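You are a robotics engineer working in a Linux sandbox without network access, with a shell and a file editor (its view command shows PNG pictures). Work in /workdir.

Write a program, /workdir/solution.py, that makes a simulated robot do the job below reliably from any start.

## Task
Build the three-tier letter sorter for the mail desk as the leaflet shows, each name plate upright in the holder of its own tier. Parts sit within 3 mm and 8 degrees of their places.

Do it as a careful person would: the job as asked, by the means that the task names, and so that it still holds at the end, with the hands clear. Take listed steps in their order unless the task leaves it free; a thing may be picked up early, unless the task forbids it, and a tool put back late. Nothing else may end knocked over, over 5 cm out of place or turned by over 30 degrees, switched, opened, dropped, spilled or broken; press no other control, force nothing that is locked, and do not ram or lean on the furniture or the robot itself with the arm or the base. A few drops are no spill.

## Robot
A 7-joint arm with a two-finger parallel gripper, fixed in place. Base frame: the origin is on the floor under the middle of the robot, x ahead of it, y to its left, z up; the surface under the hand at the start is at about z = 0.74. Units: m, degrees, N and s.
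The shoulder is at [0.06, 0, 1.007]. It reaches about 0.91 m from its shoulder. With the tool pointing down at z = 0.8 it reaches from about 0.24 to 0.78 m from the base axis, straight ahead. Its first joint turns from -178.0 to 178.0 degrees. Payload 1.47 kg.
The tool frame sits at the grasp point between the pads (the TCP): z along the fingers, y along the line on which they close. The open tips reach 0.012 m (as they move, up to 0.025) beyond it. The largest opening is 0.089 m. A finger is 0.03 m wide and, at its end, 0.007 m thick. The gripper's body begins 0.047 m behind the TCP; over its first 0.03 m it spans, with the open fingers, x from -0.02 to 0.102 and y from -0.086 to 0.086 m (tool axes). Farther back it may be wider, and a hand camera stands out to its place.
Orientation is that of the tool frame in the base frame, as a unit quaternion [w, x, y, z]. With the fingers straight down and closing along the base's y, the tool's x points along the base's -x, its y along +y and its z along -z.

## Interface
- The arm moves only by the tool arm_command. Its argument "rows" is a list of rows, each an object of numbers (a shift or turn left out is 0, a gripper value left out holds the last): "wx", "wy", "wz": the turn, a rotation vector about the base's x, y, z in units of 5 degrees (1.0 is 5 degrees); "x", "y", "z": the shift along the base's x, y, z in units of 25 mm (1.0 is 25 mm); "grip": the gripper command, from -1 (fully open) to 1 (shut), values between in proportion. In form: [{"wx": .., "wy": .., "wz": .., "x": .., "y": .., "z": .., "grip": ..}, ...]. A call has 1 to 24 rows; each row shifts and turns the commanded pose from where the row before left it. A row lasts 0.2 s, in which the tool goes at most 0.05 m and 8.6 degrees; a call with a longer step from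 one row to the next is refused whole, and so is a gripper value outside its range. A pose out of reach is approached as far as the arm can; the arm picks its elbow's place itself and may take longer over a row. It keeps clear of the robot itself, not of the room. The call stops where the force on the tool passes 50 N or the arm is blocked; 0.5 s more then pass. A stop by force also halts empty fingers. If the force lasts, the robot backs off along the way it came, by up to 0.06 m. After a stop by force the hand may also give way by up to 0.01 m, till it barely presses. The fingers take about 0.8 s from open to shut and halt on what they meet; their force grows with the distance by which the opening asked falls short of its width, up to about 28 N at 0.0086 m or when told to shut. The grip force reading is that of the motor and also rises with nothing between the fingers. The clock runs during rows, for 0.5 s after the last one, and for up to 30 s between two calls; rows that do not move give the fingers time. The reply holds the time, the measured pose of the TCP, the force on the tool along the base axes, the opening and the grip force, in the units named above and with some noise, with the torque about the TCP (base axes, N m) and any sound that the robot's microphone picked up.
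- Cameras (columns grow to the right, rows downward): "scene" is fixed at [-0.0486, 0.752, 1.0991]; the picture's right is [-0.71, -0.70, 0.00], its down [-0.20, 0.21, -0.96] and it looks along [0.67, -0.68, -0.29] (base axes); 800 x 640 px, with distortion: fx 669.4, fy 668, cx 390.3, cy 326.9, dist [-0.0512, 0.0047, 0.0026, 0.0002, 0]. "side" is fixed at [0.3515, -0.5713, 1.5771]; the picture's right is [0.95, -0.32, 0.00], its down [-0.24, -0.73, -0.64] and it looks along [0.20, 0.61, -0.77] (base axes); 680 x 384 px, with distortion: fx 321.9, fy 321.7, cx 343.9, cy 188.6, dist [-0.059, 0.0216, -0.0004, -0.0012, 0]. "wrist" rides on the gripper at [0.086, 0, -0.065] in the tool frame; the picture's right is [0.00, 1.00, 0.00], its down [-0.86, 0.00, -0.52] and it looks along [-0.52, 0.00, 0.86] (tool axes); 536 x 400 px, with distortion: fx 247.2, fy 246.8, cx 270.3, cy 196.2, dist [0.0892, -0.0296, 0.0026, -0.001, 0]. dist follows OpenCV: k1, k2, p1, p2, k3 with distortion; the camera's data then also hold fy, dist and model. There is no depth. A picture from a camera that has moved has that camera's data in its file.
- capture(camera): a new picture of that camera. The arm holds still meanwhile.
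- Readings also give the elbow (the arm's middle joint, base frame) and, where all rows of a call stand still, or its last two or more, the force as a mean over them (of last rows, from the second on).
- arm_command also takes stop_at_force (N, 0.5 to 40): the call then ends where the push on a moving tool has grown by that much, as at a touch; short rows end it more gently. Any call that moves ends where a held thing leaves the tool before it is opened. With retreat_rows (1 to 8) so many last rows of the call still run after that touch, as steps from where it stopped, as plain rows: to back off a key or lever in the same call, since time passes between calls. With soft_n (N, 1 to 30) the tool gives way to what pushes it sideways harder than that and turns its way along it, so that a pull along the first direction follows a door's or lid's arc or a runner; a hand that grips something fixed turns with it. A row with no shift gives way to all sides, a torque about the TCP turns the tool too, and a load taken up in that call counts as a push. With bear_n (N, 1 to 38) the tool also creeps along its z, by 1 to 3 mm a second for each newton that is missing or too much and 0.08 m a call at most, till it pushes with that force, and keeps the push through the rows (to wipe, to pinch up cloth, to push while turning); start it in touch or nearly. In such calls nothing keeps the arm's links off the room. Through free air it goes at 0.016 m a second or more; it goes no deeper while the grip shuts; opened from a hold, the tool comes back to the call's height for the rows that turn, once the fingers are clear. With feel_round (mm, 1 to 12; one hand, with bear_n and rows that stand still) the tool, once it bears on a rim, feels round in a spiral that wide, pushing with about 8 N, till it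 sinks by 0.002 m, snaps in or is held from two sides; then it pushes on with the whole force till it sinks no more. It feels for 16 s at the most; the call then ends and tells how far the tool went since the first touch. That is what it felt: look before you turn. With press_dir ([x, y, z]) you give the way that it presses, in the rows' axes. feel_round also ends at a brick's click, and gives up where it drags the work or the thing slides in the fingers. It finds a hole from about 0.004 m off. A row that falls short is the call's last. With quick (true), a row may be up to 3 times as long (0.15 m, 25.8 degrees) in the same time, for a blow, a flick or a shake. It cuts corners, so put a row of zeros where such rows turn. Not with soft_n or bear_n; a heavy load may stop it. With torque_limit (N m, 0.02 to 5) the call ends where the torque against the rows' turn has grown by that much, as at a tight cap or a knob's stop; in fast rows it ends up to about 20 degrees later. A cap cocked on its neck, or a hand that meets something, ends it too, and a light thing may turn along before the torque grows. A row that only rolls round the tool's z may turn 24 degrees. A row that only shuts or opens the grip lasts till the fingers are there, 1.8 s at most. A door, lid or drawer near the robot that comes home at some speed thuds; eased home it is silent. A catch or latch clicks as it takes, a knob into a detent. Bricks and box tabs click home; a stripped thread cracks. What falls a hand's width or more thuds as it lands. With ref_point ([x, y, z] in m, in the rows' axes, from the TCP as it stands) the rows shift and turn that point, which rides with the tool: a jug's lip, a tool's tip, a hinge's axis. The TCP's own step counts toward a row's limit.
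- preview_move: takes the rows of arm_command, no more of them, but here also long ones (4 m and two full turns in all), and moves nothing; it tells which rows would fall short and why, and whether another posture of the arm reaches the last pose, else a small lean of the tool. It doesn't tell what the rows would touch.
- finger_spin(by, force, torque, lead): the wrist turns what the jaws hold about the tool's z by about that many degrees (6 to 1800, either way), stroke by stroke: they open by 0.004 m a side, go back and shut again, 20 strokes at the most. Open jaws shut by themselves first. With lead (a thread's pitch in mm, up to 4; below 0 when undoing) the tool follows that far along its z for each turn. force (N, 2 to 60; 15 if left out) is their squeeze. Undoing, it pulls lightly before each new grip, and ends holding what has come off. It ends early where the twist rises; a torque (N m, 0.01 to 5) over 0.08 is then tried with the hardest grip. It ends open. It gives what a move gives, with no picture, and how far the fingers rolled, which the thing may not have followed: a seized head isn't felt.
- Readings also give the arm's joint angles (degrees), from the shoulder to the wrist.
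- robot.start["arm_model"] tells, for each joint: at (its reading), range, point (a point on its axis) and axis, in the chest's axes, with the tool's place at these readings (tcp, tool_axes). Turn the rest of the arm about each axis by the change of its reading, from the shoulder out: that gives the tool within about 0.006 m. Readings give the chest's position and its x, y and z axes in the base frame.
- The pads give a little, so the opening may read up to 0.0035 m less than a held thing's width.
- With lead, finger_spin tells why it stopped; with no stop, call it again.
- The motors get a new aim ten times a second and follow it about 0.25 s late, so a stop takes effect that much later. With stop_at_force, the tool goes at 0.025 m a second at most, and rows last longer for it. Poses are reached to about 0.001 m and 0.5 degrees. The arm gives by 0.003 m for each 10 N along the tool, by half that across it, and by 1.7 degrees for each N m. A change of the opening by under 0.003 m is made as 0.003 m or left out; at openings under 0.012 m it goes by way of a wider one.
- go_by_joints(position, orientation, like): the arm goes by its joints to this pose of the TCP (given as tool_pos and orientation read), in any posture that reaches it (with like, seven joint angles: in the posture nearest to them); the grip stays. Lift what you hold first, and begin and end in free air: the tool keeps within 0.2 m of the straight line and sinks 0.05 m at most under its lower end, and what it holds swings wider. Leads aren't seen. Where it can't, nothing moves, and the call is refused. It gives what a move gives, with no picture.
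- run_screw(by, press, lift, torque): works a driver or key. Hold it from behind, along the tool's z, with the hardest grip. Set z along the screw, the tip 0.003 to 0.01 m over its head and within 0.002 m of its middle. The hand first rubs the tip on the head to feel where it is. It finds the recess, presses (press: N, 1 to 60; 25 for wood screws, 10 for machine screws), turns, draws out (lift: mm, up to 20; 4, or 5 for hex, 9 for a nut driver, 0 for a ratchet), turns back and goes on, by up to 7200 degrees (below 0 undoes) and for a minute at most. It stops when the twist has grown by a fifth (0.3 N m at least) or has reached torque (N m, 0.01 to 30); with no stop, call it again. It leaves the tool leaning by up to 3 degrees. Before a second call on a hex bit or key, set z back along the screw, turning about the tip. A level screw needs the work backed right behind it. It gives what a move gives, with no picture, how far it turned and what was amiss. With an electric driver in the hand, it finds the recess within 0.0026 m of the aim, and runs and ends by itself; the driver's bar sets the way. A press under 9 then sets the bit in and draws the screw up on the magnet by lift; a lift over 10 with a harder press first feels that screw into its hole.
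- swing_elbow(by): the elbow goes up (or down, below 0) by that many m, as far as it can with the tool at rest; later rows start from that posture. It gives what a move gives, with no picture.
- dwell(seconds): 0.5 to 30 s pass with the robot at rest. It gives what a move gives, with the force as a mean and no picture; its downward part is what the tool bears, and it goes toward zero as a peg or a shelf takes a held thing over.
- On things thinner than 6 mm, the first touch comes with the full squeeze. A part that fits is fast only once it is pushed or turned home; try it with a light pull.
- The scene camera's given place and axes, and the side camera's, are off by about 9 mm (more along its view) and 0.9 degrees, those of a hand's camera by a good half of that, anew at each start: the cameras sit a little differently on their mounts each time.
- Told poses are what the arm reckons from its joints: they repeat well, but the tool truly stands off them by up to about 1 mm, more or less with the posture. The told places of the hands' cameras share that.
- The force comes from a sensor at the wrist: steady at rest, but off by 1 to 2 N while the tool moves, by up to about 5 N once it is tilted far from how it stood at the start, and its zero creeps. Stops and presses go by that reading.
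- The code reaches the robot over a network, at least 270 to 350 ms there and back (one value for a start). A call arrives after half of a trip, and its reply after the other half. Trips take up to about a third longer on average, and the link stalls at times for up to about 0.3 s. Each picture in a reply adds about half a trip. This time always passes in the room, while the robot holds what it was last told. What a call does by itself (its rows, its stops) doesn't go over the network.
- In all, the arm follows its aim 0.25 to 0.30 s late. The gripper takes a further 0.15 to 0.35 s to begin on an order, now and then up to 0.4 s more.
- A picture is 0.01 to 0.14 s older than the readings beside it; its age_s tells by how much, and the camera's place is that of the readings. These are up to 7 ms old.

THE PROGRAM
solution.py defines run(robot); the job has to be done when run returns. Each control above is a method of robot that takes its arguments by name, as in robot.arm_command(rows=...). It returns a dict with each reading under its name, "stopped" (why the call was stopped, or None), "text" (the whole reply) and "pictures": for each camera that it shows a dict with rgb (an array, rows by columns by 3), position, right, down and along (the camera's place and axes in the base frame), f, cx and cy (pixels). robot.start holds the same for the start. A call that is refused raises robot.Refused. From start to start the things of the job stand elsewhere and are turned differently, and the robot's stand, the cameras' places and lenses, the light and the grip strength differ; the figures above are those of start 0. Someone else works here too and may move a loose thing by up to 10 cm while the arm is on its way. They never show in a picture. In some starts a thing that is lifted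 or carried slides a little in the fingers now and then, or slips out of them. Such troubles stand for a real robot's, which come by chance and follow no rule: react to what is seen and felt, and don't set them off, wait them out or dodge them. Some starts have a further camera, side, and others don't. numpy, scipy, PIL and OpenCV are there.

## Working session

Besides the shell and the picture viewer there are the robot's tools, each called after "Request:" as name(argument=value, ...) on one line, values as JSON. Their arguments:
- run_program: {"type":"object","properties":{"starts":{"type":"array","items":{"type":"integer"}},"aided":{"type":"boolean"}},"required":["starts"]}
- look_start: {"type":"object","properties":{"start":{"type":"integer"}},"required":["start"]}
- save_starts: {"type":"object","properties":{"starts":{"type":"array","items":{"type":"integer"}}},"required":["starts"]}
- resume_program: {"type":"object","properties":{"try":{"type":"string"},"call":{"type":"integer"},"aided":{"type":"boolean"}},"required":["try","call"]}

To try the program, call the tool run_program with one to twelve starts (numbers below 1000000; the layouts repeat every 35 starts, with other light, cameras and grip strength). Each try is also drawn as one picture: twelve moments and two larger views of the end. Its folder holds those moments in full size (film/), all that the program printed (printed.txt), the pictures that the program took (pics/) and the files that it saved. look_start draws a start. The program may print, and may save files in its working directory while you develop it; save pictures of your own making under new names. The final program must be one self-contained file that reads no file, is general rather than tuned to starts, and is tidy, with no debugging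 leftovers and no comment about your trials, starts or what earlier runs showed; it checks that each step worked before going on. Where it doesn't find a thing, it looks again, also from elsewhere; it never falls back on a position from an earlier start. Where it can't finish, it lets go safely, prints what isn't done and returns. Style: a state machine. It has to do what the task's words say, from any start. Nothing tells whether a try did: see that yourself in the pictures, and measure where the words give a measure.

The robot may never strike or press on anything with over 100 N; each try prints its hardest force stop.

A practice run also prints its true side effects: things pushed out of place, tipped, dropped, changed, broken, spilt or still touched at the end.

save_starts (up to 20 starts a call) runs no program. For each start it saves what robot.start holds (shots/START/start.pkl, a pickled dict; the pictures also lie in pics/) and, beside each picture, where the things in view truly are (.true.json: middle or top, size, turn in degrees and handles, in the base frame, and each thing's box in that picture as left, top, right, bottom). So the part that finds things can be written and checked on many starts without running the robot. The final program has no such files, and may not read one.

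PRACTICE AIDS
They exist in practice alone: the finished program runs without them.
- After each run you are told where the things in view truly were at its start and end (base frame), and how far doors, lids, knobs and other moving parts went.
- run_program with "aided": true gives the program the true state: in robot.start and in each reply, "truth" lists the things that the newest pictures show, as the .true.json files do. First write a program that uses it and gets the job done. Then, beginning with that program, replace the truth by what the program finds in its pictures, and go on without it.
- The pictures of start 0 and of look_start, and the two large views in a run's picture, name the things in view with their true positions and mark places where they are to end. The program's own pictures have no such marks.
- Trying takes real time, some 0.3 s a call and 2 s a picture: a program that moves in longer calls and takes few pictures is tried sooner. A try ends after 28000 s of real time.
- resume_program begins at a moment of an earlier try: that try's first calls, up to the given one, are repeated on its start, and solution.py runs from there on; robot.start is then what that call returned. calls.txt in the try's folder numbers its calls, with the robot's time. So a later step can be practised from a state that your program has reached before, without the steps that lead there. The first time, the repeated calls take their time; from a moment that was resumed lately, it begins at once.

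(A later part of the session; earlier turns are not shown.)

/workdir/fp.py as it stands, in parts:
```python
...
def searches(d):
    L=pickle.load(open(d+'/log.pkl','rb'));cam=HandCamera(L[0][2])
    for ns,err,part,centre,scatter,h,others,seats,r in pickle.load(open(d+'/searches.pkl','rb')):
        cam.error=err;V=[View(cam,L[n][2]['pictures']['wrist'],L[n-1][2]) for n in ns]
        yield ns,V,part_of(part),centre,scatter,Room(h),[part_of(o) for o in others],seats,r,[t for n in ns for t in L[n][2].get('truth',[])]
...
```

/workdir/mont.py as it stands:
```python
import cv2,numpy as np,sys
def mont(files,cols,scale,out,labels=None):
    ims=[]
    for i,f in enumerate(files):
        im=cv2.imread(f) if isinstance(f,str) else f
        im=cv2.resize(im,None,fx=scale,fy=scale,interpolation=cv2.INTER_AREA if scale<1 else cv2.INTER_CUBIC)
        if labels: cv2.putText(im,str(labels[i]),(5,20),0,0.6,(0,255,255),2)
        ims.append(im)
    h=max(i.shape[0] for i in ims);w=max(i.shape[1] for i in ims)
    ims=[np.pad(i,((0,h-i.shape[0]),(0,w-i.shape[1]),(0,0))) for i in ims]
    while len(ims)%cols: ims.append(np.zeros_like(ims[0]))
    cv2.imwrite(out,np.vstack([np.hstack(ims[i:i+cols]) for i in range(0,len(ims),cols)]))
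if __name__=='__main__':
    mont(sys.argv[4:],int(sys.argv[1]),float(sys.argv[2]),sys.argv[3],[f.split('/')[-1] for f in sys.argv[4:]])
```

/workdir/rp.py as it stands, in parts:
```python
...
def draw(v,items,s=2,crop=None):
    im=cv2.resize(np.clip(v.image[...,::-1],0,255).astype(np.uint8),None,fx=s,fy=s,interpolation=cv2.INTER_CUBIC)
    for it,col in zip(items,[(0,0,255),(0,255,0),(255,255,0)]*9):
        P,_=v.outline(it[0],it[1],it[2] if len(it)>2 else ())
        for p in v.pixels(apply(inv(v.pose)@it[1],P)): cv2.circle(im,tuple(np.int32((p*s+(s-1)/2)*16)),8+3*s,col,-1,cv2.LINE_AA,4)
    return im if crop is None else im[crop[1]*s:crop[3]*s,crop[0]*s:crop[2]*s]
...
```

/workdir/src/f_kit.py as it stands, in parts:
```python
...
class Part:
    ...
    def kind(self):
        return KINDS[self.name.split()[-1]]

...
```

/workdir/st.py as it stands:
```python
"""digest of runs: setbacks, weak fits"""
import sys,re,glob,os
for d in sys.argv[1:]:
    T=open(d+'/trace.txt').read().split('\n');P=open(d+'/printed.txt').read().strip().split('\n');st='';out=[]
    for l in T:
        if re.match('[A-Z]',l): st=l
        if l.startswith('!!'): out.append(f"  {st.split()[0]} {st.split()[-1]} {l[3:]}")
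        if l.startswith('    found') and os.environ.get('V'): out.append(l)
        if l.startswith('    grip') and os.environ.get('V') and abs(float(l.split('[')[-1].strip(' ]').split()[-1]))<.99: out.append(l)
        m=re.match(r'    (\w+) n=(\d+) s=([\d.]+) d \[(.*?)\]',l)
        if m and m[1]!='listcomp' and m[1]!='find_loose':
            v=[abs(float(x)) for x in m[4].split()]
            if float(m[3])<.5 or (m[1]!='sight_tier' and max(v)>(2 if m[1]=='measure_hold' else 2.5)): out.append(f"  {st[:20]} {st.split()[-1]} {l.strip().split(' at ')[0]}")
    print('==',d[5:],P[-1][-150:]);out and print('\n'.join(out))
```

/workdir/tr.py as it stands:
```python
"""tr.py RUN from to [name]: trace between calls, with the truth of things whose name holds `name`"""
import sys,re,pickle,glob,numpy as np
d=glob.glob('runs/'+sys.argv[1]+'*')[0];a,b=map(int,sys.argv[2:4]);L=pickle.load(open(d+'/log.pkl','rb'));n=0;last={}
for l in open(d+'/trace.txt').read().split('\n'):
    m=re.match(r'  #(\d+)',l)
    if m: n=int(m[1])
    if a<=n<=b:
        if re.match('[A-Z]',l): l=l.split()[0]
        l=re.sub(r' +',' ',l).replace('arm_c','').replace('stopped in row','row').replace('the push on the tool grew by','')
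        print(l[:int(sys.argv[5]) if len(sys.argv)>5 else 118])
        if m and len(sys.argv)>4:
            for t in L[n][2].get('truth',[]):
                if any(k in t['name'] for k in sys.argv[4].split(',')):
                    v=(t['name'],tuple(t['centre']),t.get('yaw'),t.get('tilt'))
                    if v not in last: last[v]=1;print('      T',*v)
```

Request:
run_program(starts=[112,70,99,48], aided=true)

```text
start 112: the program ran to its end; ended at 1100 s after 385 calls; force stops 0; side effects: none; picture: runs/022_start112/film.png
truly, at the start (base frame, m): black letter tier middle [0.483, 0.075, 0.76], turned -88.0 degrees; blue letter tier middle [0.527, 0.314, 0.768], turned -90.0 degrees; tier riser middle [0.455, 0.488, 0.786], turned -90.0 degrees; tier riser middle [0.51, 0.488, 0.786], turned -90.0 degrees; tier riser middle [0.565, 0.488, 0.786], turned -90.0 degrees; tier riser middle [0.62, 0.488, 0.786], turned -90.0 degrees; carrying hoop middle [0.358, 0.31, 0.781], turned 0.0 degrees; red name plate middle [0.358, 0.478, 0.763], turned -90.0 degrees; yellow name plate middle [0.403, 0.478, 0.763], turned -90.0 degrees; white letter tier middle [0.529, -0.17, 0.768], turned -93.0 degrees; tier riser middle [0.448, -0.341, 0.786], turned -93.0 degrees; tier riser middle [0.503, -0.343, 0.786], turned -93.0 degrees; tier riser middle [0.558, -0.346, 0.786], turned -93.0 degrees; tier riser middle [0.613, -0.349, 0.786], turned -93.0 degrees; carrying hoop middle [0.36, -0.158, 0.781], turned -3.0 degrees; green name plate middle [0.369, -0.327, 0.763], turned -93.0 degrees
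truly, at the end (base frame, m): black letter tier middle [0.483, 0.074, 0.76], turned -88.0 degrees; blue letter tier middle [0.484, 0.075, 0.84], turned -88.0 degrees; tier riser middle [0.571, 0.172, 0.8], turned -89.0 degrees; tier riser middle [0.577, -0.017, 0.8], turned -119.0 degrees; tier riser middle [0.401, 0.166, 0.8], turned -95.0 degrees; carrying hoop middle [0.358, 0.31, 0.781], turned 0.0 degrees; red name plate middle [0.364, 0.07, 0.759], turned 92.0 degrees; yellow name plate middle [0.364, 0.071, 0.839], turned -88.0 degrees; white letter tier middle [0.508, -0.062, 0.852], turned -88.0 degrees; tier riser middle [0.572, 0.172, 0.88], turned -31.0 degrees; tier riser middle [0.577, -0.013, 0.881], turned -55.0 degrees; tier riser middle [0.402, 0.166, 0.88], turned -31.0 degrees; tier riser middle [0.407, -0.019, 0.881], turned -56.0 degrees; carrying hoop middle [0.36, -0.158, 0.781], turned -3.0 degrees; green name plate middle [0.369, -0.327, 0.763], turned -93.0 degrees; white tier board middle [0.499, -0.215, 0.753], turned -93.0 degrees
Setback: the red plate has slipped out of the fingers.
Setback: the fingers did not get hold of the red plate.
Setback: the red plate has to be taken afresh.
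Setback: the red plate did not go in as expected.
Setback: the blue tier has slipped out of the fingers.
Setback: the white tier has slipped out of the fingers.
Stopped: the white tier was not found again. Not done: white tier onto the blue tier; green plate onto the white tier; hoop onto the white tier; hoop onto the white tier.

start 70: the program ran to its end; ended at 1138 s after 380 calls; force stops 0; side effects: none; picture: runs/022_start70/film.png
truly, at the start (base frame, m): black letter tier middle [0.586, 0.065, 0.76], turned -92.0 degrees; blue letter tier middle [0.573, 0.315, 0.768], turned 91.0 degrees; tier riser middle [0.505, 0.488, 0.786], turned -90.0 degrees; tier riser middle [0.56, 0.488, 0.786], turned -90.0 degrees; tier riser middle [0.615, 0.488, 0.786], turned -90.0 degrees; tier riser middle [0.67, 0.488, 0.786], turned -90.0 degrees; carrying hoop middle [0.408, 0.31, 0.781], turned 0.0 degrees; red name plate middle [0.408, 0.478, 0.763], turned -90.0 degrees; yellow name plate middle [0.453, 0.478, 0.763], turned -90.0 degrees; white letter tier middle [0.577, -0.174, 0.768], turned -90.0 degrees; tier riser middle [0.505, -0.348, 0.786], turned -90.0 degrees; tier riser middle [0.56, -0.348, 0.786], turned -90.0 degrees; tier riser middle [0.615, -0.348, 0.786], turned -90.0 degrees; tier riser middle [0.67, -0.348, 0.786], turned -90.0 degrees; carrying hoop middle [0.408, -0.17, 0.781], turned 0.0 degrees; green name plate middle [0.425, -0.338, 0.763], turned -90.0 degrees
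truly, at the end (base frame, m): black letter tier middle [0.586, 0.065, 0.76], turned -92.0 degrees; blue letter tier middle [0.587, 0.065, 0.84], turned -92.0 degrees; tier riser middle [0.679, 0.157, 0.8], turned -61.0 degrees; tier riser middle [0.674, -0.031, 0.8], turned -122.0 degrees; tier riser middle [0.509, 0.162, 0.8], turned -93.0 degrees; tier riser middle [0.504, -0.027, 0.8], turned -123.0 degrees; carrying hoop middle [0.408, 0.31, 0.781], turned 0.0 degrees; red name plate middle [0.466, 0.069, 0.759], turned -92.0 degrees; yellow name plate middle [0.467, 0.069, 0.839], turned -91.0 degrees; white letter tier middle [0.587, 0.065, 0.92], turned -92.0 degrees; tier riser middle [0.68, 0.156, 0.88], turned -32.0 degrees; tier riser middle [0.674, -0.032, 0.88], turned -61.0 degrees; tier riser middle [0.51, 0.161, 0.88], turned -32.0 degrees; tier riser middle [0.504, -0.027, 0.88], turned -60.0 degrees; carrying hoop middle [0.581, 0.103, 0.91], turned -91.0 degrees; green name plate middle [0.468, 0.068, 0.919], turned 88.0 degrees
Setback: the hoop has slipped out of the fingers.
Setback: the fingers did not get hold of the hoop.
Setback: the fingers did not get hold of the hoop.
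Setback: the fingers did not get hold of the hoop.
Setback: the fingers did not get hold of the hoop.
Setback: the fingers did not get hold of the hoop.
Setback: the fingers did not get hold of the hoop.
Setback: the fingers did not get hold of the hoop.
Setback: the fingers did not get hold of the hoop.
Setback: the fingers did not get hold of the hoop.
Setback: the fingers did not get hold of the hoop.
Setback: the fingers did not get hold of the hoop.
Setback: the fingers did not get hold of the hoop.
Setback: the fingers did not get hold of the hoop.
Stopped: the fingers did not get hold of the hoop. Not done: hoop onto the white tier; hoop onto the white tier.

start 99: the program ran to its end; ended at 1609 s after 536 calls; force stops 0; side effects: none; picture: runs/022_start99/film.png
truly, at the start (base frame, m): black letter tier middle [0.564, 0.005, 0.76], turned -90.0 degrees; blue letter tier middle [0.577, 0.264, 0.768], turned -90.0 degrees; tier riser middle [0.505, 0.438, 0.786], turned -90.0 degrees; tier riser middle [0.56, 0.438, 0.786], turned -90.0 degrees; tier riser middle [0.615, 0.438, 0.786], turned -90.0 degrees; tier riser middle [0.67, 0.438, 0.786], turned -90.0 degrees; carrying hoop middle [0.408, 0.26, 0.781], turned 0.0 degrees; red name plate middle [0.408, 0.428, 0.763], turned -90.0 degrees; yellow name plate middle [0.453, 0.428, 0.763], turned -90.0 degrees; white letter tier middle [0.577, -0.224, 0.768], turned -90.0 degrees; tier riser middle [0.505, -0.398, 0.786], turned -90.0 degrees; tier riser middle [0.56, -0.398, 0.786], turned -90.0 degrees; tier riser middle [0.615, -0.398, 0.786], turned -90.0 degrees; tier riser middle [0.67, -0.398, 0.786], turned -90.0 degrees; carrying hoop middle [0.408, -0.22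, 0.781], turned 0.0 degrees; green name plate middle [0.425, -0.388, 0.763], turned -90.0 degrees
truly, at the end (base frame, m): black letter tier middle [0.557, 0.005, 0.76], turned -89.0 degrees; blue letter tier middle [0.558, 0.005, 0.84], turned -89.0 degrees; tier riser middle [0.646, 0.1, 0.8], turned -90.0 degrees; tier riser middle [0.649, -0.088, 0.8], turned -147.0 degrees; tier riser middle [0.479, -0.091, 0.8], turned 50.0 degrees; tier riser middle [0.476, 0.098, 0.8], turned -147.0 degrees; carrying hoop middle [0.408, 0.26, 0.781], turned 0.0 degrees; red name plate middle [0.437, 0.003, 0.759], turned -89.0 degrees; yellow name plate middle [0.438, 0.003, 0.839], turned 91.0 degrees; white letter tier middle [0.577, -0.224, 0.768], turned -90.0 degrees; tier riser middle [0.522, -0.034, 0.752], turned -30.0 degrees; tier riser middle [0.646, 0.1, 0.88], turned 61.0 degrees; tier riser middle [0.65, -0.087, 0.88], turned -59.0 degrees; tier riser middle [0.476, 0.097, 0.88], turned 110.0 degrees; carrying hoop middle [0.408, -0.22, 0.781], turned 0.0 degrees; green name plate middle [0.425, -0.388, 0.763], turned -90.0 degrees
Setback: the riser has slipped out of the fingers.
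Setback: the riser was not found again.
Setback: the riser did not get over its seat.
Setback: the riser did not get over its seat.
Setback: the riser has slipped out of the fingers.
Setback: the fingers did not get hold of the riser.
Setback: the riser has to be taken afresh.
Setback: the yellow plate has slipped out of the fingers.
Setback: the fingers did not get hold of the yellow plate.
Setback: the fingers did not get hold of the yellow plate.
Setback: the yellow plate has slipped out of the fingers.
Setback: the yellow plate has to be taken afresh.
Setback: the fingers did not get hold of the yellow plate.
Setback: the hand did not get over the riser.
Setback: the hand did not get over the riser.
Setback: the hand did not get over the riser.
Setback: the riser has slipped out of the fingers.
Setback: the fingers did not get hold of the riser.
Setback: the fingers did not get hold of the riser.
Setback: the riser has to be taken afresh.
Setback: no riser is known.
Stopped: no riser was found. Not done: riser onto the blue tier; white tier onto the blue tier; green plate onto the white tier; hoop onto the white tier; hoop onto the white tier.

start 48: the program ran to its end; ended at 1540 s after 513 calls; force stops 0; side effects: none; picture: runs/022_start48/film.png
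truly, at the start (base frame, m): black letter tier middle [0.351, 0.177, 0.76], turned 93.0 degrees; blue letter tier middle [0.427, 0.414, 0.768], turned -90.0 degrees; tier riser middle [0.355, 0.588, 0.786], turned -90.0 degrees; tier riser middle [0.41, 0.588, 0.786], turned -90.0 degrees; tier riser middle [0.465, 0.588, 0.786], turned -90.0 degrees; tier riser middle [0.52, 0.588, 0.786], turned -90.0 degrees; carrying hoop middle [0.258, 0.41, 0.781], turned 0.0 degrees; red name plate middle [0.258, 0.578, 0.763], turned -90.0 degrees; yellow name plate middle [0.303, 0.578, 0.763], turned -90.0 degrees; white letter tier middle [0.405, -0.074, 0.768], turned 2.0 degrees; tier riser middle [0.355, -0.248, 0.786], turned -90.0 degrees; tier riser middle [0.41, -0.248, 0.786], turned -90.0 degrees; tier riser middle [0.465, -0.248, 0.786], turned -90.0 degrees; tier riser middle [0.52, -0.248, 0.786], turned -90.0 degrees; carrying hoop middle [0.258, -0.07, 0.781], turned 0.0 degrees; green name plate middle [0.275, -0.238, 0.763], turned -90.0 degrees
truly, at the end (base frame, m): black letter tier middle [0.351, 0.177, 0.76], turned 93.0 degrees; blue letter tier middle [0.351, 0.178, 0.84], turned 93.0 degrees; tier riser middle [0.267, 0.079, 0.8], turned -88.0 degrees; tier riser middle [0.256, 0.266, 0.8], turned -57.0 degrees; tier riser middle [0.436, 0.088, 0.8], turned -117.0 degrees; tier riser middle [0.426, 0.275, 0.8], turned -119.0 degrees; carrying hoop middle [0.259, 0.41, 0.781], turned 0.0 degrees; red name plate middle [0.471, 0.185, 0.759], turned -87.0 degrees; yellow name plate middle [0.471, 0.184, 0.839], turned -87.0 degrees; white letter tier middle [0.405, -0.074, 0.768], turned 2.0 degrees; tier riser middle [0.267, 0.079, 0.88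], turned -27.0 degrees; tier riser middle [0.256, 0.267, 0.88], turned 5.0 degrees; tier riser middle [0.405, 0.145, 0.832], turned 15.0 degrees; tier riser middle [0.436, 0.089, 0.88], turned -56.0 degrees; carrying hoop middle [0.258, -0.07, 0.781], turned 0.0 degrees; green name plate middle [0.275, -0.238, 0.763], turned -90.0 degrees
Setback: the red plate did not go in as expected.
Setback: the blue tier has slipped out of the fingers.
Setback: the riser has slipped out of the fingers.
Setback: the riser was not found again.
Setback: no riser is known.
Setback: the riser is not where it was.
Setback: the riser was not found again.
Setback: no riser is known.
Stopped: no riser was found. Not done: riser onto the blue tier; white tier onto the blue tier; green plate onto the white tier; hoop onto the white tier; hoop onto the white tier.
```

```bash
cd /workdir; V=1 python st.py runs/022_start112 runs/022_start70 | cut -c1-170 | head -90
```

```text
== 022_start112 ier was not found again. Not done: white tier onto the blue tier; green plate onto the white tier; hoop onto the white tier; hoop onto the white tier.
  LOST 33] the red plate has slipped out of the fingers
    found ('[358.3 476.1 763.7]', '[0. 0. 1.]', 90)
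  INSPECT red plate on 42] refit n=58 s=0.59 d [ 4.1  3.7 -0.1  0.1  0.  -0.1]
  GRASP 44] the fingers did not get hold of the red plate
    found ('[357.8 543.5 762.8]', '[-0.  -0.3 -1. ]', -88)
  SET_DOWN 58] the red plate has to be taken afresh
    found ('[461.1  45.9 746.3]', '[0.8 0.6 0. ]', 158)
    grip red plate ready True w 0.06 cost 0 28 lean 52 part [461.1  45.9 746.3] [0.8 0.6 0. ]
  PROBE 94] the red plate did not go in as expected
  LOST 174] the blue tier has slipped out of the fingers
    found ('[509.8 115.2 806.8]', '[-0.  -0.4  0.9]', 19)
    grip blue tier ready True w 0.003 cost 0 0 lean 26 part [509.8 115.2 806.8] [-0.  -0.4  0.9]
  LOST 281] the white tier has slipped out of the fingers
    found None
    found None
    found None
    found None
    found None
    found None
    found None
    found None
    found None
    found None
    found None
    found None
    found None
    found None
== 022_start70 Stopped: the fingers did not get hold of the hoop. Not done: hoop onto the white tier; hoop onto the white tier.
  LOST 236] the hoop has slipped out of the fingers
    found ('[581.4  92.  888.1]', '[0.  0.9 0.5]', 179)
    grip hoop ready False w 0.008 cost 141 662 lean 25 part [581.4  92.  888.1] [0.  0.9 0.5]
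  GRASP 245] the fingers did not get hold of the hoop
    found ('[579.5  74.9 893.1]', '[0.  0.9 0.5]', 173)
    grip hoop ready False w 0.008 cost 102 206 lean 0 part [579.5  74.9 893.1] [0.  0.9 0.5]
  GRASP 256] the fingers did not get hold of the hoop
    found ('[577.   76.9 881.2]', '[0.1 0.8 0.6]', 179)
    grip hoop ready False w 0.008 cost 141 245 lean 25 part [577.   76.9 881.2] [0.1 0.8 0.6]
  GRASP 266] the fingers did not get hold of the hoop
    found ('[581.5  74.6 890.3]', '[0.1 0.9 0.5]', -179)
    grip hoop ready False w 0.008 cost 110 211 lean 0 part [581.5  74.6 890.3] [0.1 0.9 0.5]
  GRASP 276] the fingers did not get hold of the hoop
    found ('[580.6  75.9 886. ]', '[0.1 0.8 0.5]', -174)
    grip hoop ready False w 0.008 cost 117 210 lean 0 part [580.6  75.9 886. ] [0.1 0.8 0.5]
  GRASP 286] the fingers did not get hold of the hoop
    found ('[576.4  78.  882.3]', '[0.1 0.8 0.6]', -176)
    grip hoop ready False w 0.008 cost 156 235 lean 25 part [576.4  78.  882.3] [0.1 0.8 0.6]
  GRASP 296] the fingers did not get hold of the hoop
    found ('[580.1  76.7 885.3]', '[0.1 0.8 0.6]', -176)
    grip hoop ready False w 0.008 cost 148 219 lean 25 part [580.1  76.7 885.3] [0.1 0.8 0.6]
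  GRASP 306] the fingers did not get hold of the hoop
    found ('[580.1  74.2 885.8]', '[0.1 0.9 0.5]', -169)
    grip hoop ready False w 0.008 cost 156 232 lean 25 part [580.1  74.2 885.8] [0.1 0.9 0.5]
  GRASP 316] the fingers did not get hold of the hoop
    found ('[581.5  76.9 887.5]', '[0.1 0.8 0.6]', -175)
    grip hoop ready False w 0.008 cost 102 202 lean 0 part [581.5  76.9 887.5] [0.1 0.8 0.6]
  GRASP 326] the fingers did not get hold of the hoop
    found ('[577.5  85.7 876.4]', '[0.1 0.7 0.7]', -178)
    grip hoop ready False w 0.008 cost 148 212 lean 25 part [577.5  85.7 876.4] [0.1 0.7 0.7]
  GRASP 336] the fingers did not get hold of the hoop
    found ('[580.1  76.9 883.3]', '[0.1 0.8 0.6]', -174)
    grip hoop ready False w 0.008 cost 127 236 lean 0 part [580.1  76.9 883.3] [0.1 0.8 0.6]
  GRASP 346] the fingers did not get hold of the hoop
    found ('[579.7  74.7 887.4]', '[0.1 0.9 0.5]', -171)
    grip hoop ready False w 0.008 cost 141 242 lean 25 part [579.7  74.7 887.4] [0.1 0.9 0.5]
  GRASP 356] the fingers did not get hold of the hoop
    found ('[580.5  78.4 882.1]', '[0.1 0.8 0.6]', -171)
    grip hoop ready False w 0.008 cost 120 242 lean 0 part [580.5  78.4 882.1] [0.1 0.8 0.6]
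  GRASP 366] the fingers did not get hold of the hoop
    found ('[578.5  77.5 882.8]', '[0.1 0.8 0.6]', -173)
    grip hoop ready False w 0.008 cost 112 251 lean 0 part [578.5  77.5 882.8] [0.1 0.8 0.6]
  GRASP 376] the fingers did not get hold of the hoop
```

View /workdir/runs/022_start112/film.png

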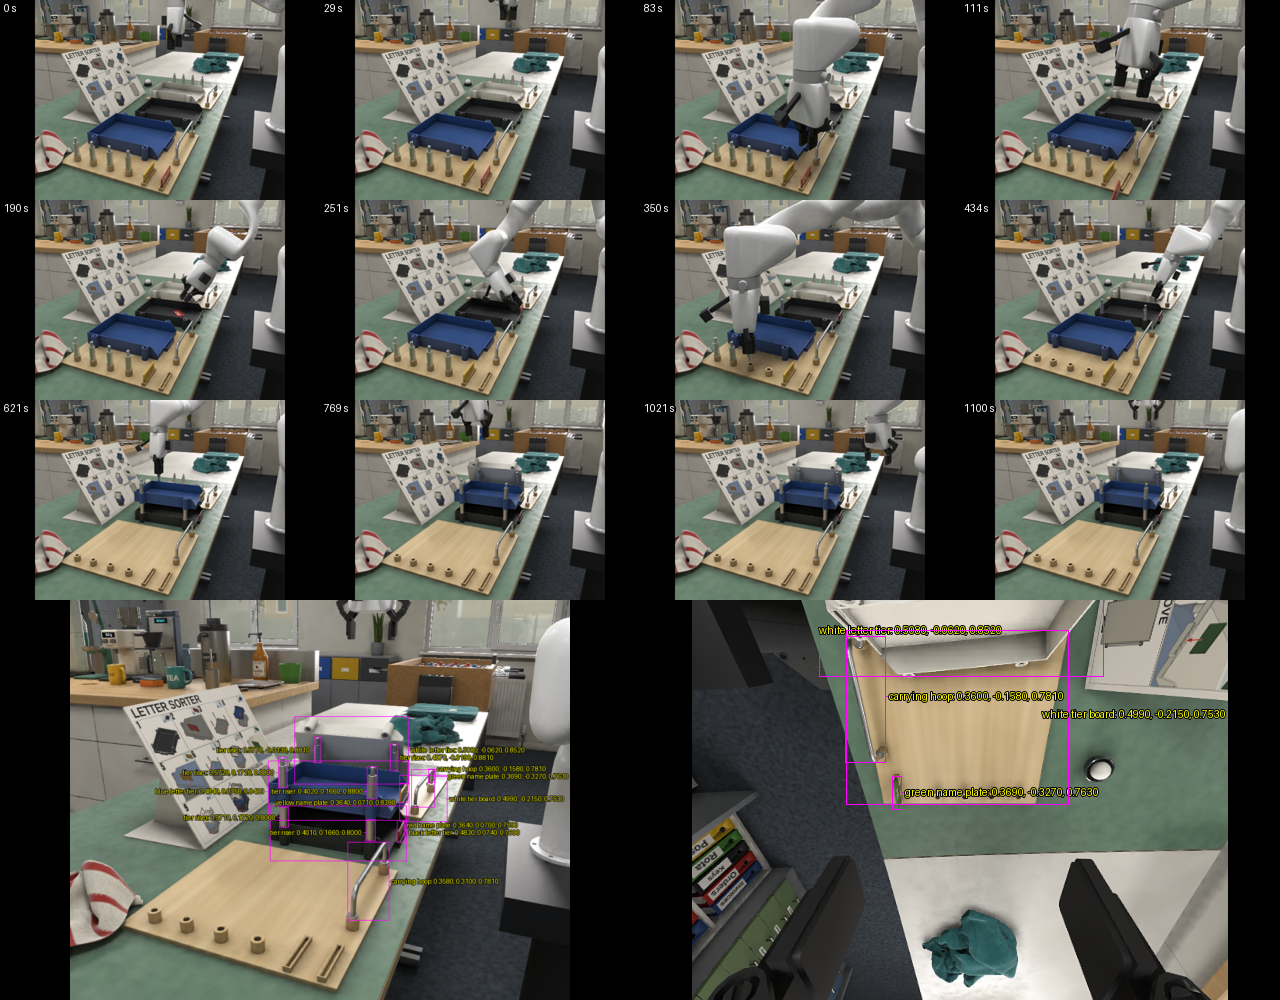

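```bash
cd /workdir && python tr.py 022_start112 30 46 "red name"; python tr.py 022_start70 232 258 "hoop"; cat rp.py | head -60
```

```text
 #30  9 t 88.3 [357.7 477.7 790.1] F [-0.2, 0.2, -0.2] w 19.6 j3 23.3 
      T red name plate (0.358, 0.478, 0.763) -90.0 0
 #31  1 t 89.7 [357.8 477.7 790.1] F [0.2, -0.3, 0.5] w 2.8 j3 23.3 
 #32  4 t 91.3 [357.8 477.2 815.1] F [0.1, -0.1, 0.4] w 2.8 j3 24.3 
      T red name plate (0.358, 0.477, 0.788) -90.0 0
AIM
 #33  18 t 94.9 [363.8 409.5 877. ] F [0.1, 0.0, 0.0] w 0.0 j3 27.4 stopped: the held thing left the tool (made up)
      T red name plate (0.358, 0.544, 0.763) 92.0 164
LOST
 #34  1 t 96.5 [363.8 409.5 877. ] F [0.1, 0.1, 0.5] w 20.0 j3 27.4 
 #35  4 t 98.1 [363.9 409.7 927.6] F [0.2, 0.0, 0.3] w 20.0 j3 28.3 
!! the red plate has slipped out of the fingers
SEARCH
 #36  24 t 104.8 [372.7 398.7 975.9] F [0.1, 0.3, 0.1] w 88.8 j3 20.2 
 #37  2 t 106.0 [372.7 398.6 975.9] F [0.1, 0.0, 0.0] w 88.8 j3 20.2 
 #38 capture
 #39  20 t 111.4 [371.2 421.1 977.1] F [0.3, 0.1, 0.5] w 88.8 j3 23.3 
 #40 capture
 #41  20 t 116.8 [350.1 413.5 976.7] F [0.2, 0.0, 0.0] w 88.8 j3 26.7 
 #42 capture
 find_loose n=249 s=0.77 d [-1.4 -0.4 0.6 0.8 0.4 0.1] at [358.3 476.1 763.7] 90.1
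 found ('[358.3 476.1 763.7]', '[0. 0. 1.]', 90)
INSPECT
 #43  15 t 129.8 [357.8 475.8 841.2] F [0.3, 0.0, 0.3] w 20.5 j3 15.5 
 #44 capture
 refit n=58 s=0.59 d [ 4.1 3.7 -0.1 0.1 0. -0.1] at [354.5 480.2 763.6] 90.0
GRASP
 grip red plate ready True w 0.003 cost 0 1 lean 0 part [354.5 480.2 763.6] [0. 0. 1.]
 #45  9 t 133.4 [354.6 479.9 790. ] F [0.1, 0.2, 0.3] w 20.5 j3 14.5 
 #46  1 t 135.0 [354.6 480.2 790.8] F [0.3, -0.1, 0.5] w 0.0 j3 14.7 
 #232 capture
      T carrying hoop (0.408, 0.31, 0.781) 0.0 0
      T carrying hoop (0.408, -0.17, 0.781) 0.0 0
 refit n=151 s=0.83 d [ 0.1 0.1 0.2 -0.1 0. -0.1] at [ 407.7 -169.7 750.1] -90.0
GRASP
 grip hoop ready True w 0.008 cost 0 1 lean 0 part [ 407.7 -169.7 750.1] [ 0. -0. 1.]
 #233  9 t 600.3 [ 407.7 -169.8 821.1] F [-0.8, -0.2, 0.2] w 30.0 j3 -23.1 
 #234  1 t 602.0 [ 407.8 -170. 821.3] F [-0.7, -0.2, 0.1] w 7.8 j3 -23.1 
 #235  4 t 603.7 [ 407.5 -169.8 846.7] F [-0.4, -0.1, -0.5] w 7.8 j3 -22.9 
      T carrying hoop (0.408, -0.17, 0.807) 0.0 0
AIM
 #236  19 t 610.1 [ 594.2 129.4 1033.3] F [-0.6, -0.4, 0.0] w 0.0 j3 -6.9 stopped: the held thing left the tool (made 
      T carrying hoop (0.581, 0.115, 0.91) -90.0 95
LOST
 #237  1 t 611.9 [ 594.2 129.4 1033.3] F [-0.6, -0.5, 0.2] w 30.0 j3 -6.9 
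 #238  4 t 613.6 [ 594.2 129.4 1083.2] F [-0.6, -0.7, 0.2] w 30.0 j3 -6.8 
!! the hoop has slipped out of the fingers
SEARCH
 #239  18 t 619.1 [ 588.7 73.7 1094.5] F [-0.4, -0.4, 0.3] w 88.8 j3 -16.8 
 #240 capture
 #241  20 t 624.6 [ 605.9 133.8 1103.9] F [-0.3, -0.4, 0.6] w 88.8 j3 -5.1 
 #242 capture
 #243  20 t 630.1 [ 561.3 176. 1094.6] F [-0.7, -0.4, 0.1] w 88.8 j3 6.0 
 #244 capture
 find_loose n=353 s=0.37 d [ 1.2 2. -0.9 2.3 -0.4 -0.2] at [595.5 161.7 923.3] -1.7
 found ('[581.4 92. 888.1]', '[0. 0.9 0.5]', 179)
INSPECT
 #245  22 t 645.2 [588.6 141.9 989.9] F [-0.6, -0.4, 0.3] w 19.6 j3 2.7 
GRASP
 grip hoop ready False w 0.008 cost 141 662 lean 25 part [581.4 92. 888.1] [0. 0.9 0.5]
 #246  9 t 648.1 [587.2 142. 940. ] F [-0.2, -0.4, -0.1] w 19.6 j3 2.5 
 #247  1 t 649.9 [587.3 143.6 941.5] F [-0.7, 2.0, 2.4] w 3.3 j3 2.6 
      T carrying hoop (0.58, 0.111, 0.912) -93.0 95
 #248  1 t 651.7 [587.2 141.4 940.8] F [-0.4, -0.8, 0.9] w 20.0 j3 2.5 
      T carrying hoop (0.58, 0.101, 0.91) -91.0 95
 #249  4 t 653.4 [586.8 142. 989.9] F [-0.3, -0.5, 0.3] w 20.0 j3 2.9 
!! the fingers did not get hold of the hoop
SEARCH
 #250  18 t 659.3 [ 580.1 77.3 1051.5] F [-0.4, -0.3, 0.4] w 88.8 j3 -6.2 
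 #251 capture
 #252  20 t 664.9 [ 594.2 96.6 1051.8] F [-0.6, -0.4, 0.1] w 88.8 j3 -1.6 
 #253 capture
 #254  20 t 670.4 [ 574. 102.9 1051.8] F [-0.6, -0.3, 0.2] w 88.8 j3 2.3 
 #255 capture
 find_loose n=266 s=0.33 d [-0.5 1.5 -1.6 1.4 -0.1 -0.1] at [593.8 161.2 922.6] -1.6
 found ('[579.5 74.9 893.1]', '[0. 0.9 0.5]', 173)
INSPECT
 #256  22 t 685.4 [579.3 128. 986.8] F [-0.5, -0.4, 0.4] w 20.4 j3 -2.2 
GRASP
 grip hoop ready False w 0.008 cost 102 206 lean 0 part [579.5 74.9 893.1] [0. 0.9 0.5]
 #257  9 t 688.0 [579.8 127.9 957.1] F [-1.0, -0.9, 1.3] w 20.0 j3 -2.1 row 8: the force on the tool changed by as muc
      T carrying hoop (0.581, 0.102, 0.91) -91.0 95
 #258  1 t 689.1 [579. 127.6 957. ] F [-0.4, -0.7, 0.8] w 20.4 j3 -2.2 
      T carrying hoop (0.58, 0.102, 0.91) -91.0 95
"""offline replay of a logged run with the present code"""
import io,contextlib,sys,glob,pickle,numpy as np,cv2
exec(''.join(open(f).read() for f in sorted(glob.glob('/workdir/src/*.py')))+open('/workdir/devlog.py').read())
from mont import mont
np.set_printoptions(precision=2,suppress=True,linewidth=170)
FITS=_FITS;TRACE=_TRACE;U=_U
def replay(d,upto=None):
    L=pickle.load(open(d+'/log.pkl','rb'));_TRACE.clear();_FITS.clear()
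    _ROBOT[0]=r=_Logged(None,L,upto or len(L)-1)
    try:
        with contextlib.redirect_stdout(io.StringIO()): _run(r)
    except (StopIteration,AssertionError) as e: print('replay ends',repr(e))
    return L,_B[0]
def draw(v,items,s=2,crop=None):
    im=cv2.resize(np.clip(v.image[...,::-1],0,255).astype(np.uint8),None,fx=s,fy=s,interpolation=cv2.INTER_CUBIC)
    for it,col in zip(items,[(0,0,255),(0,255,0),(255,255,0)]*9):
        P,_=v.outline(it[0],it[1],it[2] if len(it)>2 else ())
        for p in v.pixels(apply(inv(v.pose)@it[1],P)): cv2.circle(im,tuple(np.int32((p*s+(s-1)/2)*16)),8+3*s,col,-1,cv2.LINE_AA,4)
    return im if crop is None else im[crop[1]*s:crop[3]*s,crop[0]*s:crop[2]*s]
def show(call,s=2,crop=None):
    F=[f for f in _FITS if f[1]==call];return draw(F[0][2][-1],[(f[3],f[5].pose,f[6]) for f in F],s,crop)
if __name__=='__main__':
    replay(sys.argv[1],max(map(int,sys.argv[3:]))+1);ims=[show(int(c),int(sys.argv[2])) for c in sys.argv[3:]];mont(ims,min(2,len(ims)),1,'v/a.png',sys.argv[3:])
```

```bash
cd /workdir && cat dump.py fp.py; for r in 022_start70 022_start99 022_start48 022_start112; do timeout 280 python dump.py runs/$r > /dev/null 2>&1 & 
if [ $r = 022_start99 ]; then wait; fi; done; wait; ls -la runs/022*/searches.pkl
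```

```text
"""dump.py RUN...: replays with the run's own code and stores the inputs of every find_loose call"""
import sys,pickle,os
from rp import *
import rp
G=replay.__globals__
def plain(p): return (p.name,p.pose,p.home,p.placed,'stored' if p.shape is p.kind.stored else 'shape' if p.shape is p.kind.shape else dict(p.shape.__dict__))
for d in sys.argv[1:]:
    out=[];inner=G['_find_loose']
    def rec(views,part,centre,scatter,room,others,seats):
        r=inner(views,part,centre,scatter,room,others,seats)
        log=G['_ROBOT'][0].log;ns=[i for i,l in enumerate(log) if l[0]=='capture'][-len(views):]
        out.append((ns,views[0].camera.error,plain(part),centre,scatter,room.heights,[plain(o) for o in others],seats,r));return r
    G['_find_loose']=rec;replay(d);G['_find_loose']=inner
    pickle.dump(out,open(d+'/searches.pkl','wb'));print(d,len(out))
"""scores of true and false finds"""
from dr import *
G=find_loose.__globals__
def part_of(t):
    n,pose,home,placed,s=t;k=KINDS[n.split()[-1]]
    if isinstance(s,dict): sh=Shape(4);sh.__dict__.update(s)
    else: sh=getattr(k,s)
    return Part(n,pose,sh,home,placed)
def searches(d):
    L=pickle.load(open(d+'/log.pkl','rb'));cam=HandCamera(L[0][2])
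    for ns,err,part,centre,scatter,h,others,seats,r in pickle.load(open(d+'/searches.pkl','rb')):
        cam.error=err;V=[View(cam,L[n][2]['pictures']['wrist'],L[n-1][2]) for n in ns]
        yield ns,V,part_of(part),centre,scatter,Room(h),[part_of(o) for o in others],seats,r,[t for n in ns for t in L[n][2].get('truth',[])]
def cands(V,part,centre,scatter,room,others):
    kind=part.kind;known=[(o.shape,o.pose) for o in others];screens=[(o.shape,o.pose) for o in others if o.kind is TIERS];out=[]
    E=[widen(v.strange_edges(known),1.2) for v in V]
    for pose in [x.pose for x in likely_poses(V,part,centre,scatter,room,known)]:
        r=fit(V,kind.shape if lean_of(pose)<25 else kind.fallen,pose,spread(3,3,3,5,5,5),screens)
        if r.count>100 and has_colour(V,part,r.pose):
            hull=np.vstack([o.hull for o in others if len(o.hull)])
            near=np.linalg.norm(apply(r.pose,kind.face)[:,None]-hull,axis=2).min(1)
            per=[fit([v],kind.shape if lean_of(pose)<25 else kind.fallen,r.pose,spread(.01,.01,.01,.01,.01,.01),screens,reaches=(1.1,)).support for v in V]
            out.append((r.support,r.count,agreement(V,E,part,pose[None])[0],near.min()*1e3,min(per),r.pose))
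    return sorted(out,key=lambda o:-o[0])
def fmt(o): return f"s{o[0]:.2f} n{o[1]} a{o[2]:.2f} near{o[3]:.0f} worst{o[4]:.2f}"
if __name__=='__main__':
  if sys.argv[1]=='true':
    for tag,name,P,V,parts,t in samples():
        if name!='riser': continue
        C=cands(V,Part(name,P,RISER,P),P[:3,3],.08,Room().plus(*(p.hull for p in parts)),parts)
        print(tag,*[('T ' if np.linalg.norm(o[5][:3,3]-t['centre'])<.006 else 'F ')+fmt(o) for o in C[:1]])
  else:
    for d in sys.argv[1:]:
      for ns,V,part,centre,scatter,room,others,seats,r,T in searches(d):
        C=cands(V,Part('riser',shift(*centre[:2],.786),RISER,None),centre,.08,room,others)
        if C and C[0][0]>.4: print(ns[0],fmt(C[0]),(C[0][5][:3,3]*1e3).round(),min((round(np.linalg.norm(C[0][5][:3,3]-t['centre'])*1e3),t['name']) for t in T))
-rw-r--r-- 1 agent agent 31277901 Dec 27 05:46 runs/022_start112/searches.pkl
-rw-r--r-- 1 agent agent 55107152 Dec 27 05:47 runs/022_start48/searches.pkl
-rw-r--r-- 1 agent agent 25382509 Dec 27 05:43 runs/022_start70/searches.pkl
-rw-r--r-- 1 agent agent 47604938 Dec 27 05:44 runs/022_start99/searches.pkl
```

```bash
cd /workdir && V=1 python st.py runs/022_start99 runs/022_start48 | cut -c1-150 | uniq -c | head -90; cat > t8.py <<'E'
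from fp import *
d=sys.argv[1];ims=[]
for i,(ns,V,part,centre,scatter,room,others,seats,r,T) in enumerate(searches('runs/'+d)):
    if i in map(int,sys.argv[2:]):
        print(ns,centre,{(t['name'],tuple(t['centre']),t['yaw'],t['tilt']) for t in T if part.name.split()[-1] in t['name'] and np.linalg.norm(t['centre'][:2]-centre[:2])<.2})
        ims+=[draw(v,[] if r is None else [(part.kind.shape,r)],1) for v in V]
mont(ims,3,1,'v/a.png')
E
rm -f v/a.png; python t8.py 022_start70 0 1
```

```text
      1 == 022_start99 ot done: riser onto the blue tier; white tier onto the blue tier; green plate onto the white tier; hoop onto the white tier; hoop onto 
      1   LOST 74] the riser has slipped out of the fingers
     14     found None
      1   SEARCH 76] the riser was not found again
      1   AIM 180] the riser did not get over its seat
      1   AIM 181] the riser did not get over its seat
      1   LOST 198] the riser has slipped out of the fingers
      1     found ('[545.   70.8 748.3]', '[1. 0. 0.]', 90)
      1     grip riser ready False w 0.07200000000000001 cost 128 172 lean 0 part [545.   70.8 748.3] [1. 0. 0.]
      1   GRASP 208] the fingers did not get hold of the riser
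      1     found ('[545.   75.1 753.3]', '[1. 0. 0.]', 90)
      1     grip riser ready False w 0.07200000000000001 cost 128 309 lean 1 part [545.   75.1 753.3] [1. 0. 0.]
      1   SET_DOWN 225] the riser has to be taken afresh
      1     found ('[600.7   4.8 753.1]', '[1. 0. 0.]', 91)
      1     grip riser ready True w 0.015 cost 0 18 lean 53 part [600.7   4.8 753.1] [1. 0. 0.]
      1   LOST 281] the yellow plate has slipped out of the fingers
      1     found ('[468.9  52.6 825.6]', '[-1.  0. -0.]', -103)
      1     grip yellow plate ready False w 0.03 cost 146 169 lean 25 part [468.9  52.6 825.6] [-1.  0. -0.]
      1   GRASP 291] the fingers did not get hold of the yellow plate
      1     found ('[468.9  52.4 825.8]', '[-1.  0. -0.]', -69)
      1     grip yellow plate ready False w 0.03 cost 146 167 lean 25 part [468.9  52.4 825.8] [-1.  0. -0.]
      1   GRASP 304] the fingers did not get hold of the yellow plate
      1     found ('[468.9  52.5 824.9]', '[-1.  0. -0.]', -93)
      1     grip yellow plate ready False w 0.03 cost 146 181 lean 25 part [468.9  52.5 824.9] [-1.  0. -0.]
      1   LOST 322] the yellow plate has slipped out of the fingers
      1     found ('[512.1  51.4 826.2]', '[1.  0.2 0. ]', 77)
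      1     grip yellow plate ready False w 0.03 cost 108 112 lean 1 part [512.1  51.4 826.2] [1.  0.2 0. ]
      1   SET_DOWN 339] the yellow plate has to be taken afresh
      1     found ('[585.  -21.3 825.7]', '[-0.5  0.9 -0. ]', 146)
      1     grip yellow plate ready True w 0.06 cost 0 1 lean 52 part [585.  -21.3 825.7] [-0.5  0.9 -0. ]
      1   GRASP 354] the fingers did not get hold of the yellow plate
      1     found ('[547.9 -47.9 825.9]', '[-0.5  0.9 -0. ]', -103)
      1     grip yellow plate ready True w 0.06 cost 0 13 lean 60 part [547.9 -47.9 825.9] [-0.5  0.9 -0. ]
      1   AIM yellow plate ont 375] refit n=197 s=0.68 d [-7.2  1.2 -0.4  0.1  0.   1.2]
      1   INSPECT 384] the hand did not get over the riser
      1   INSPECT 385] the hand did not get over the riser
      1   INSPECT 386] the hand did not get over the riser
      1   LOST 430] the riser has slipped out of the fingers
      1     found ('[472.7  39.9 833.1]', '[-0.3  0.9  0.1]', -153)
      1     grip riser ready True w 0.015 cost 0 15 lean 56 part [472.7  39.9 833.1] [-0.3  0.9  0.1]
      1   GRASP 441] the fingers did not get hold of the riser
      1     found ('[472.8  39.9 832.5]', '[-0.3  0.9  0. ]', -149)
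      1     grip riser ready True w 0.015 cost 0 65 lean 50 part [472.8  39.9 832.5] [-0.3  0.9  0. ]
      1   GRASP 455] the fingers did not get hold of the riser
      1     found ('[472.9  40.  832.9]', '[-0.3  0.9  0. ]', -138)
      1     grip riser ready False w 0.015 cost 104 122 lean 1 part [472.9  40.  832.9] [-0.3  0.9  0. ]
      1   SET_DOWN 474] the riser has to be taken afresh
      1     found ('[562.8 -24.1 832.1]', '[ 0. -1.  0.]', -19)
      1     grip riser ready True w 0.015 cost 0 2 lean 54 part [562.8 -24.1 832.1] [ 0. -1.  0.]
      1   AIM riser onto the b 493] measure_hold n=91 s=0.73 d [ 1.6 -0.   2.7 -0.6 -0.7  0. ]
      1   CHOOSE 504] no riser is known
      1 == 022_start48 ot done: riser onto the blue tier; white tier onto the blue tier; green plate onto the white tier; hoop onto the white tier; hoop onto 
      1   PROBE 37] the red plate did not go in as expected
      1   LOST 123] the blue tier has slipped out of the fingers
      3     found None
      1     found ('[409.8 361.2 797.6]', '[0.2 0.4 0.9]', -28)
      1     grip blue tier ready True w 0.003 cost 0 2 lean 28 part [409.8 361.2 797.6] [0.2 0.4 0.9]
      1   LOST 229] the riser has slipped out of the fingers
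     14     found None
      1   SEARCH 231] the riser was not found again
      1   CHOOSE 353] no riser is known
      1   INSPECT riser onto t 384] refit n=110 s=0.28 d [-3.7  4.3 -0.2 -0.   0.  -0. ]
      1   INSPECT 384] the riser is not where it was
     14     found None
      1   SEARCH 386] the riser was not found again
      1   CHOOSE 481] no riser is known
[240, 242, 244] [0.59 0.13 0.94] {('carrying hoop', (0.581, 0.115, 0.91), -90.0, 95)}
[251, 253, 255] [0.58 0.09 0.89] {('carrying hoop', (0.58, 0.101, 0.91), -91.0, 95)}
```

View /workdir/v/a.png

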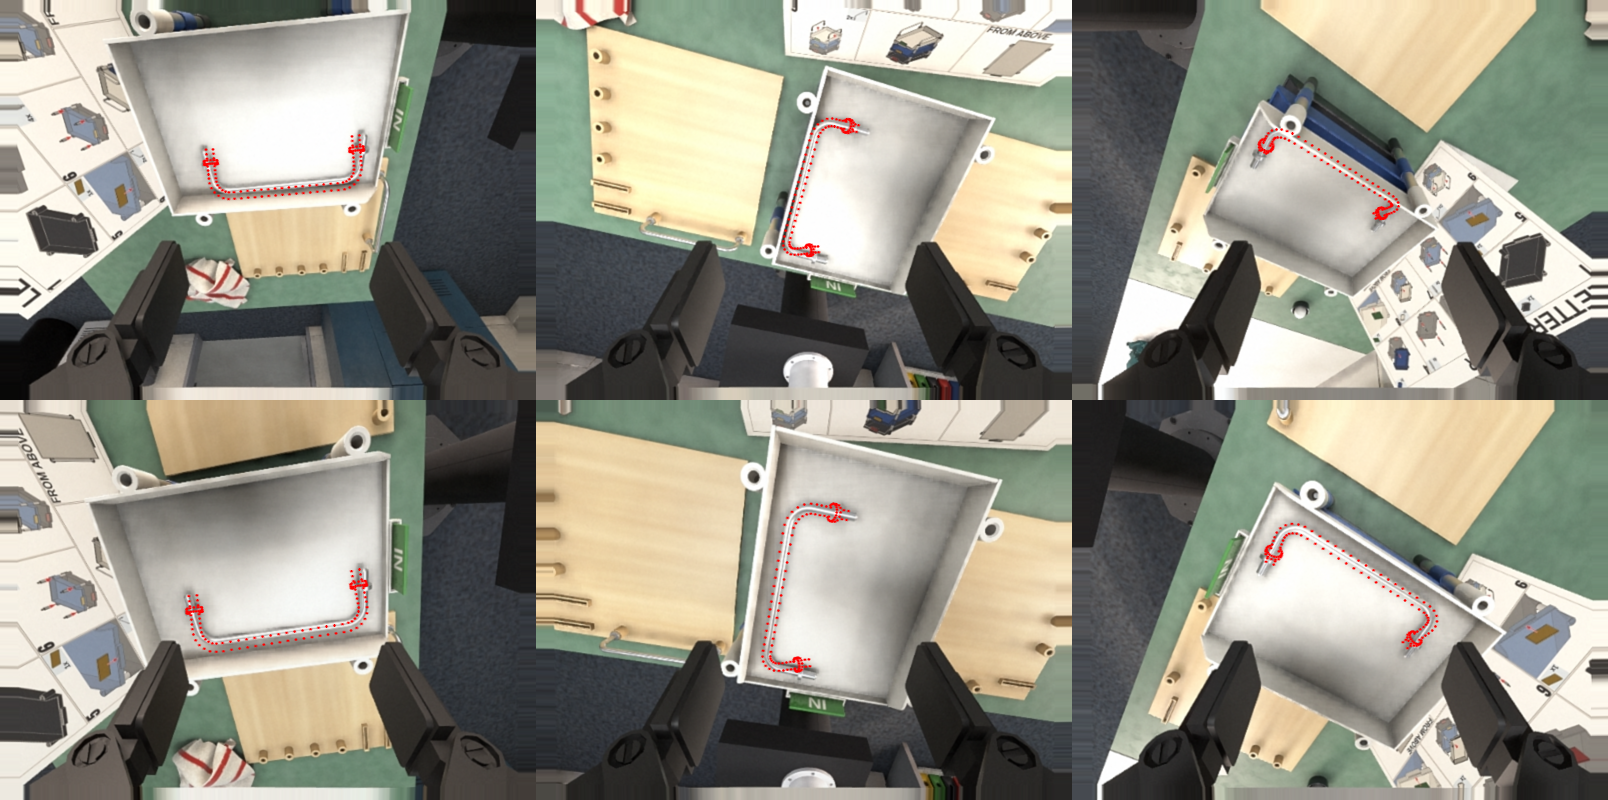

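```bash
cd /workdir && rm -f v/a.png; python t8.py 022_start99 0 1; cp v/a.png v/b.png; rm v/a.png; python t8.py 022_start48 4 5;  python tr.py 022_start99 177 183 | cut -c1-200; python tr.py 022_start99 380 388
```

```text
[78, 80, 82] [0.51 0.08 0.78] {('tier riser', (0.505, 0.079, 0.78), -138.0, 0), ('tier riser', (0.655, 0.098, 0.8), -91.0, 0)}
[85, 87, 89] [0.51 0.08 0.78] {('tier riser', (0.505, 0.079, 0.78), -138.0, 0), ('tier riser', (0.655, 0.098, 0.8), -91.0, 0)}
[233, 235, 237] [0.42 0.11 0.86] {('tier riser', (0.415, 0.109, 0.86), -53.0, 0), ('tier riser', (0.426, 0.275, 0.8), -119.0, 0), ('tier riser', (0.267, 0.079, 0.88), -27.0, 0), ('tier riser', (0.267, 0.079, 0.8), -88.0, 0), ('tier riser', (0.436, 0.088, 0.8), -117.0, 0)}
[240, 242, 244] [0.42 0.11 0.86] {('tier riser', (0.415, 0.109, 0.86), -53.0, 0), ('tier riser', (0.426, 0.275, 0.8), -119.0, 0), ('tier riser', (0.267, 0.079, 0.88), -27.0, 0), ('tier riser', (0.267, 0.079, 0.8), -88.0, 0), ('tier riser', (0.436, 0.088, 0.8), -117.0, 0)}
 #177 capture
 refit n=109 s=0.67 d [-0.2 -0.6 -0.2 0.1 0. -0. ] at [670.3 438. 786.4] -0.0
GRASP
 grip riser ready True w 0.015 cost 5 5 lean 20 part [670.3 438. 786.4] [ 0. -0. 1.]
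 #178  9 t 562.6 [666.9 435.1 805. ] F [-0.6, 0.4, 0.1] w 34.7 j3 6.3 
 #179  1 t 564.3 [666.9 435.2 805. ] F [-0.6, 0.4, 0.1] w 15.0 j3 6.3 
 #180  4 t 565.9 [666.6 435.3 830.5] F [-0.5, 0.2, -0.4] w 15.0 j3 6.7 
AIM
 #181  17 t 570.2 [506.9 79. 870.1] F [0.4, 0.0, 16.9] w 15.0 j3 -3.3 
!! the riser did not get over its seat
AIM
 #182  10 t 573.2 [496.9 74.3 844.3] F [-0.9, 0.3, 0.1] w 15.0 j3 -13.5 
!! the riser did not get over its seat
AIM
 #183  14 t 576.9 [502.8 79.7 857.9] F [-0.2, -0.5, -0.3] w 15.0 j3 6.8 
 #380  17 t 1178.6 [460.4 3.1 864.7] F [-1.8, 0.8, -0.1] w 59.8 j3 39.3 
 #381  24 t 1182.2 [460.6 3.6 859.1] F [-2.1, 0.8, 0.8] w 59.8 j3 39.3 row 13: the force on the tool changed by as muc
RELEASE
 #382  1 t 1183.7 [460.5 3.6 859.1] F [-1.7, 0.6, -0.1] w 72.1 j3 39.3 
 #383  4 t 1185.3 [460.4 4.5 909.5] F [-1.8, 0.8, 0.1] w 72.1 j3 30.9 
VERIFY
 #384 capture
 verify n=52 s=0.94 d [ 0.4 -0.3 -0.1 1.6 -0.1 0.3] at [438.1 3.6 839.2] 91.3
TICK_OFF
CHOOSE
INSPECT
 #385  16 t 1189.6 [ 517.5 -231.7 876.9] F [-1.2, 0.9, -0.1] w 34.7 j3 28.5 
!! the hand did not get over the riser
INSPECT
 #386  9 t 1191.4 [ 518.8 -241.4 875.7] F [-0.8, 0.9, 0.0] w 34.7 j3 34.1 
!! the hand did not get over the riser
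INSPECT
 #387  13 t 1193.0 [ 518.4 -249.6 874.6] F [-1.2, 0.4, 0.3] w 34.7 j3 42.2 
!! the hand did not get over the riser
INSPECT
 #388  10 t 1195.2 [ 503.9 -241.4 969.4] F [-0.7, 0.8, 0.2] w 34.7 j3 41.4 
```

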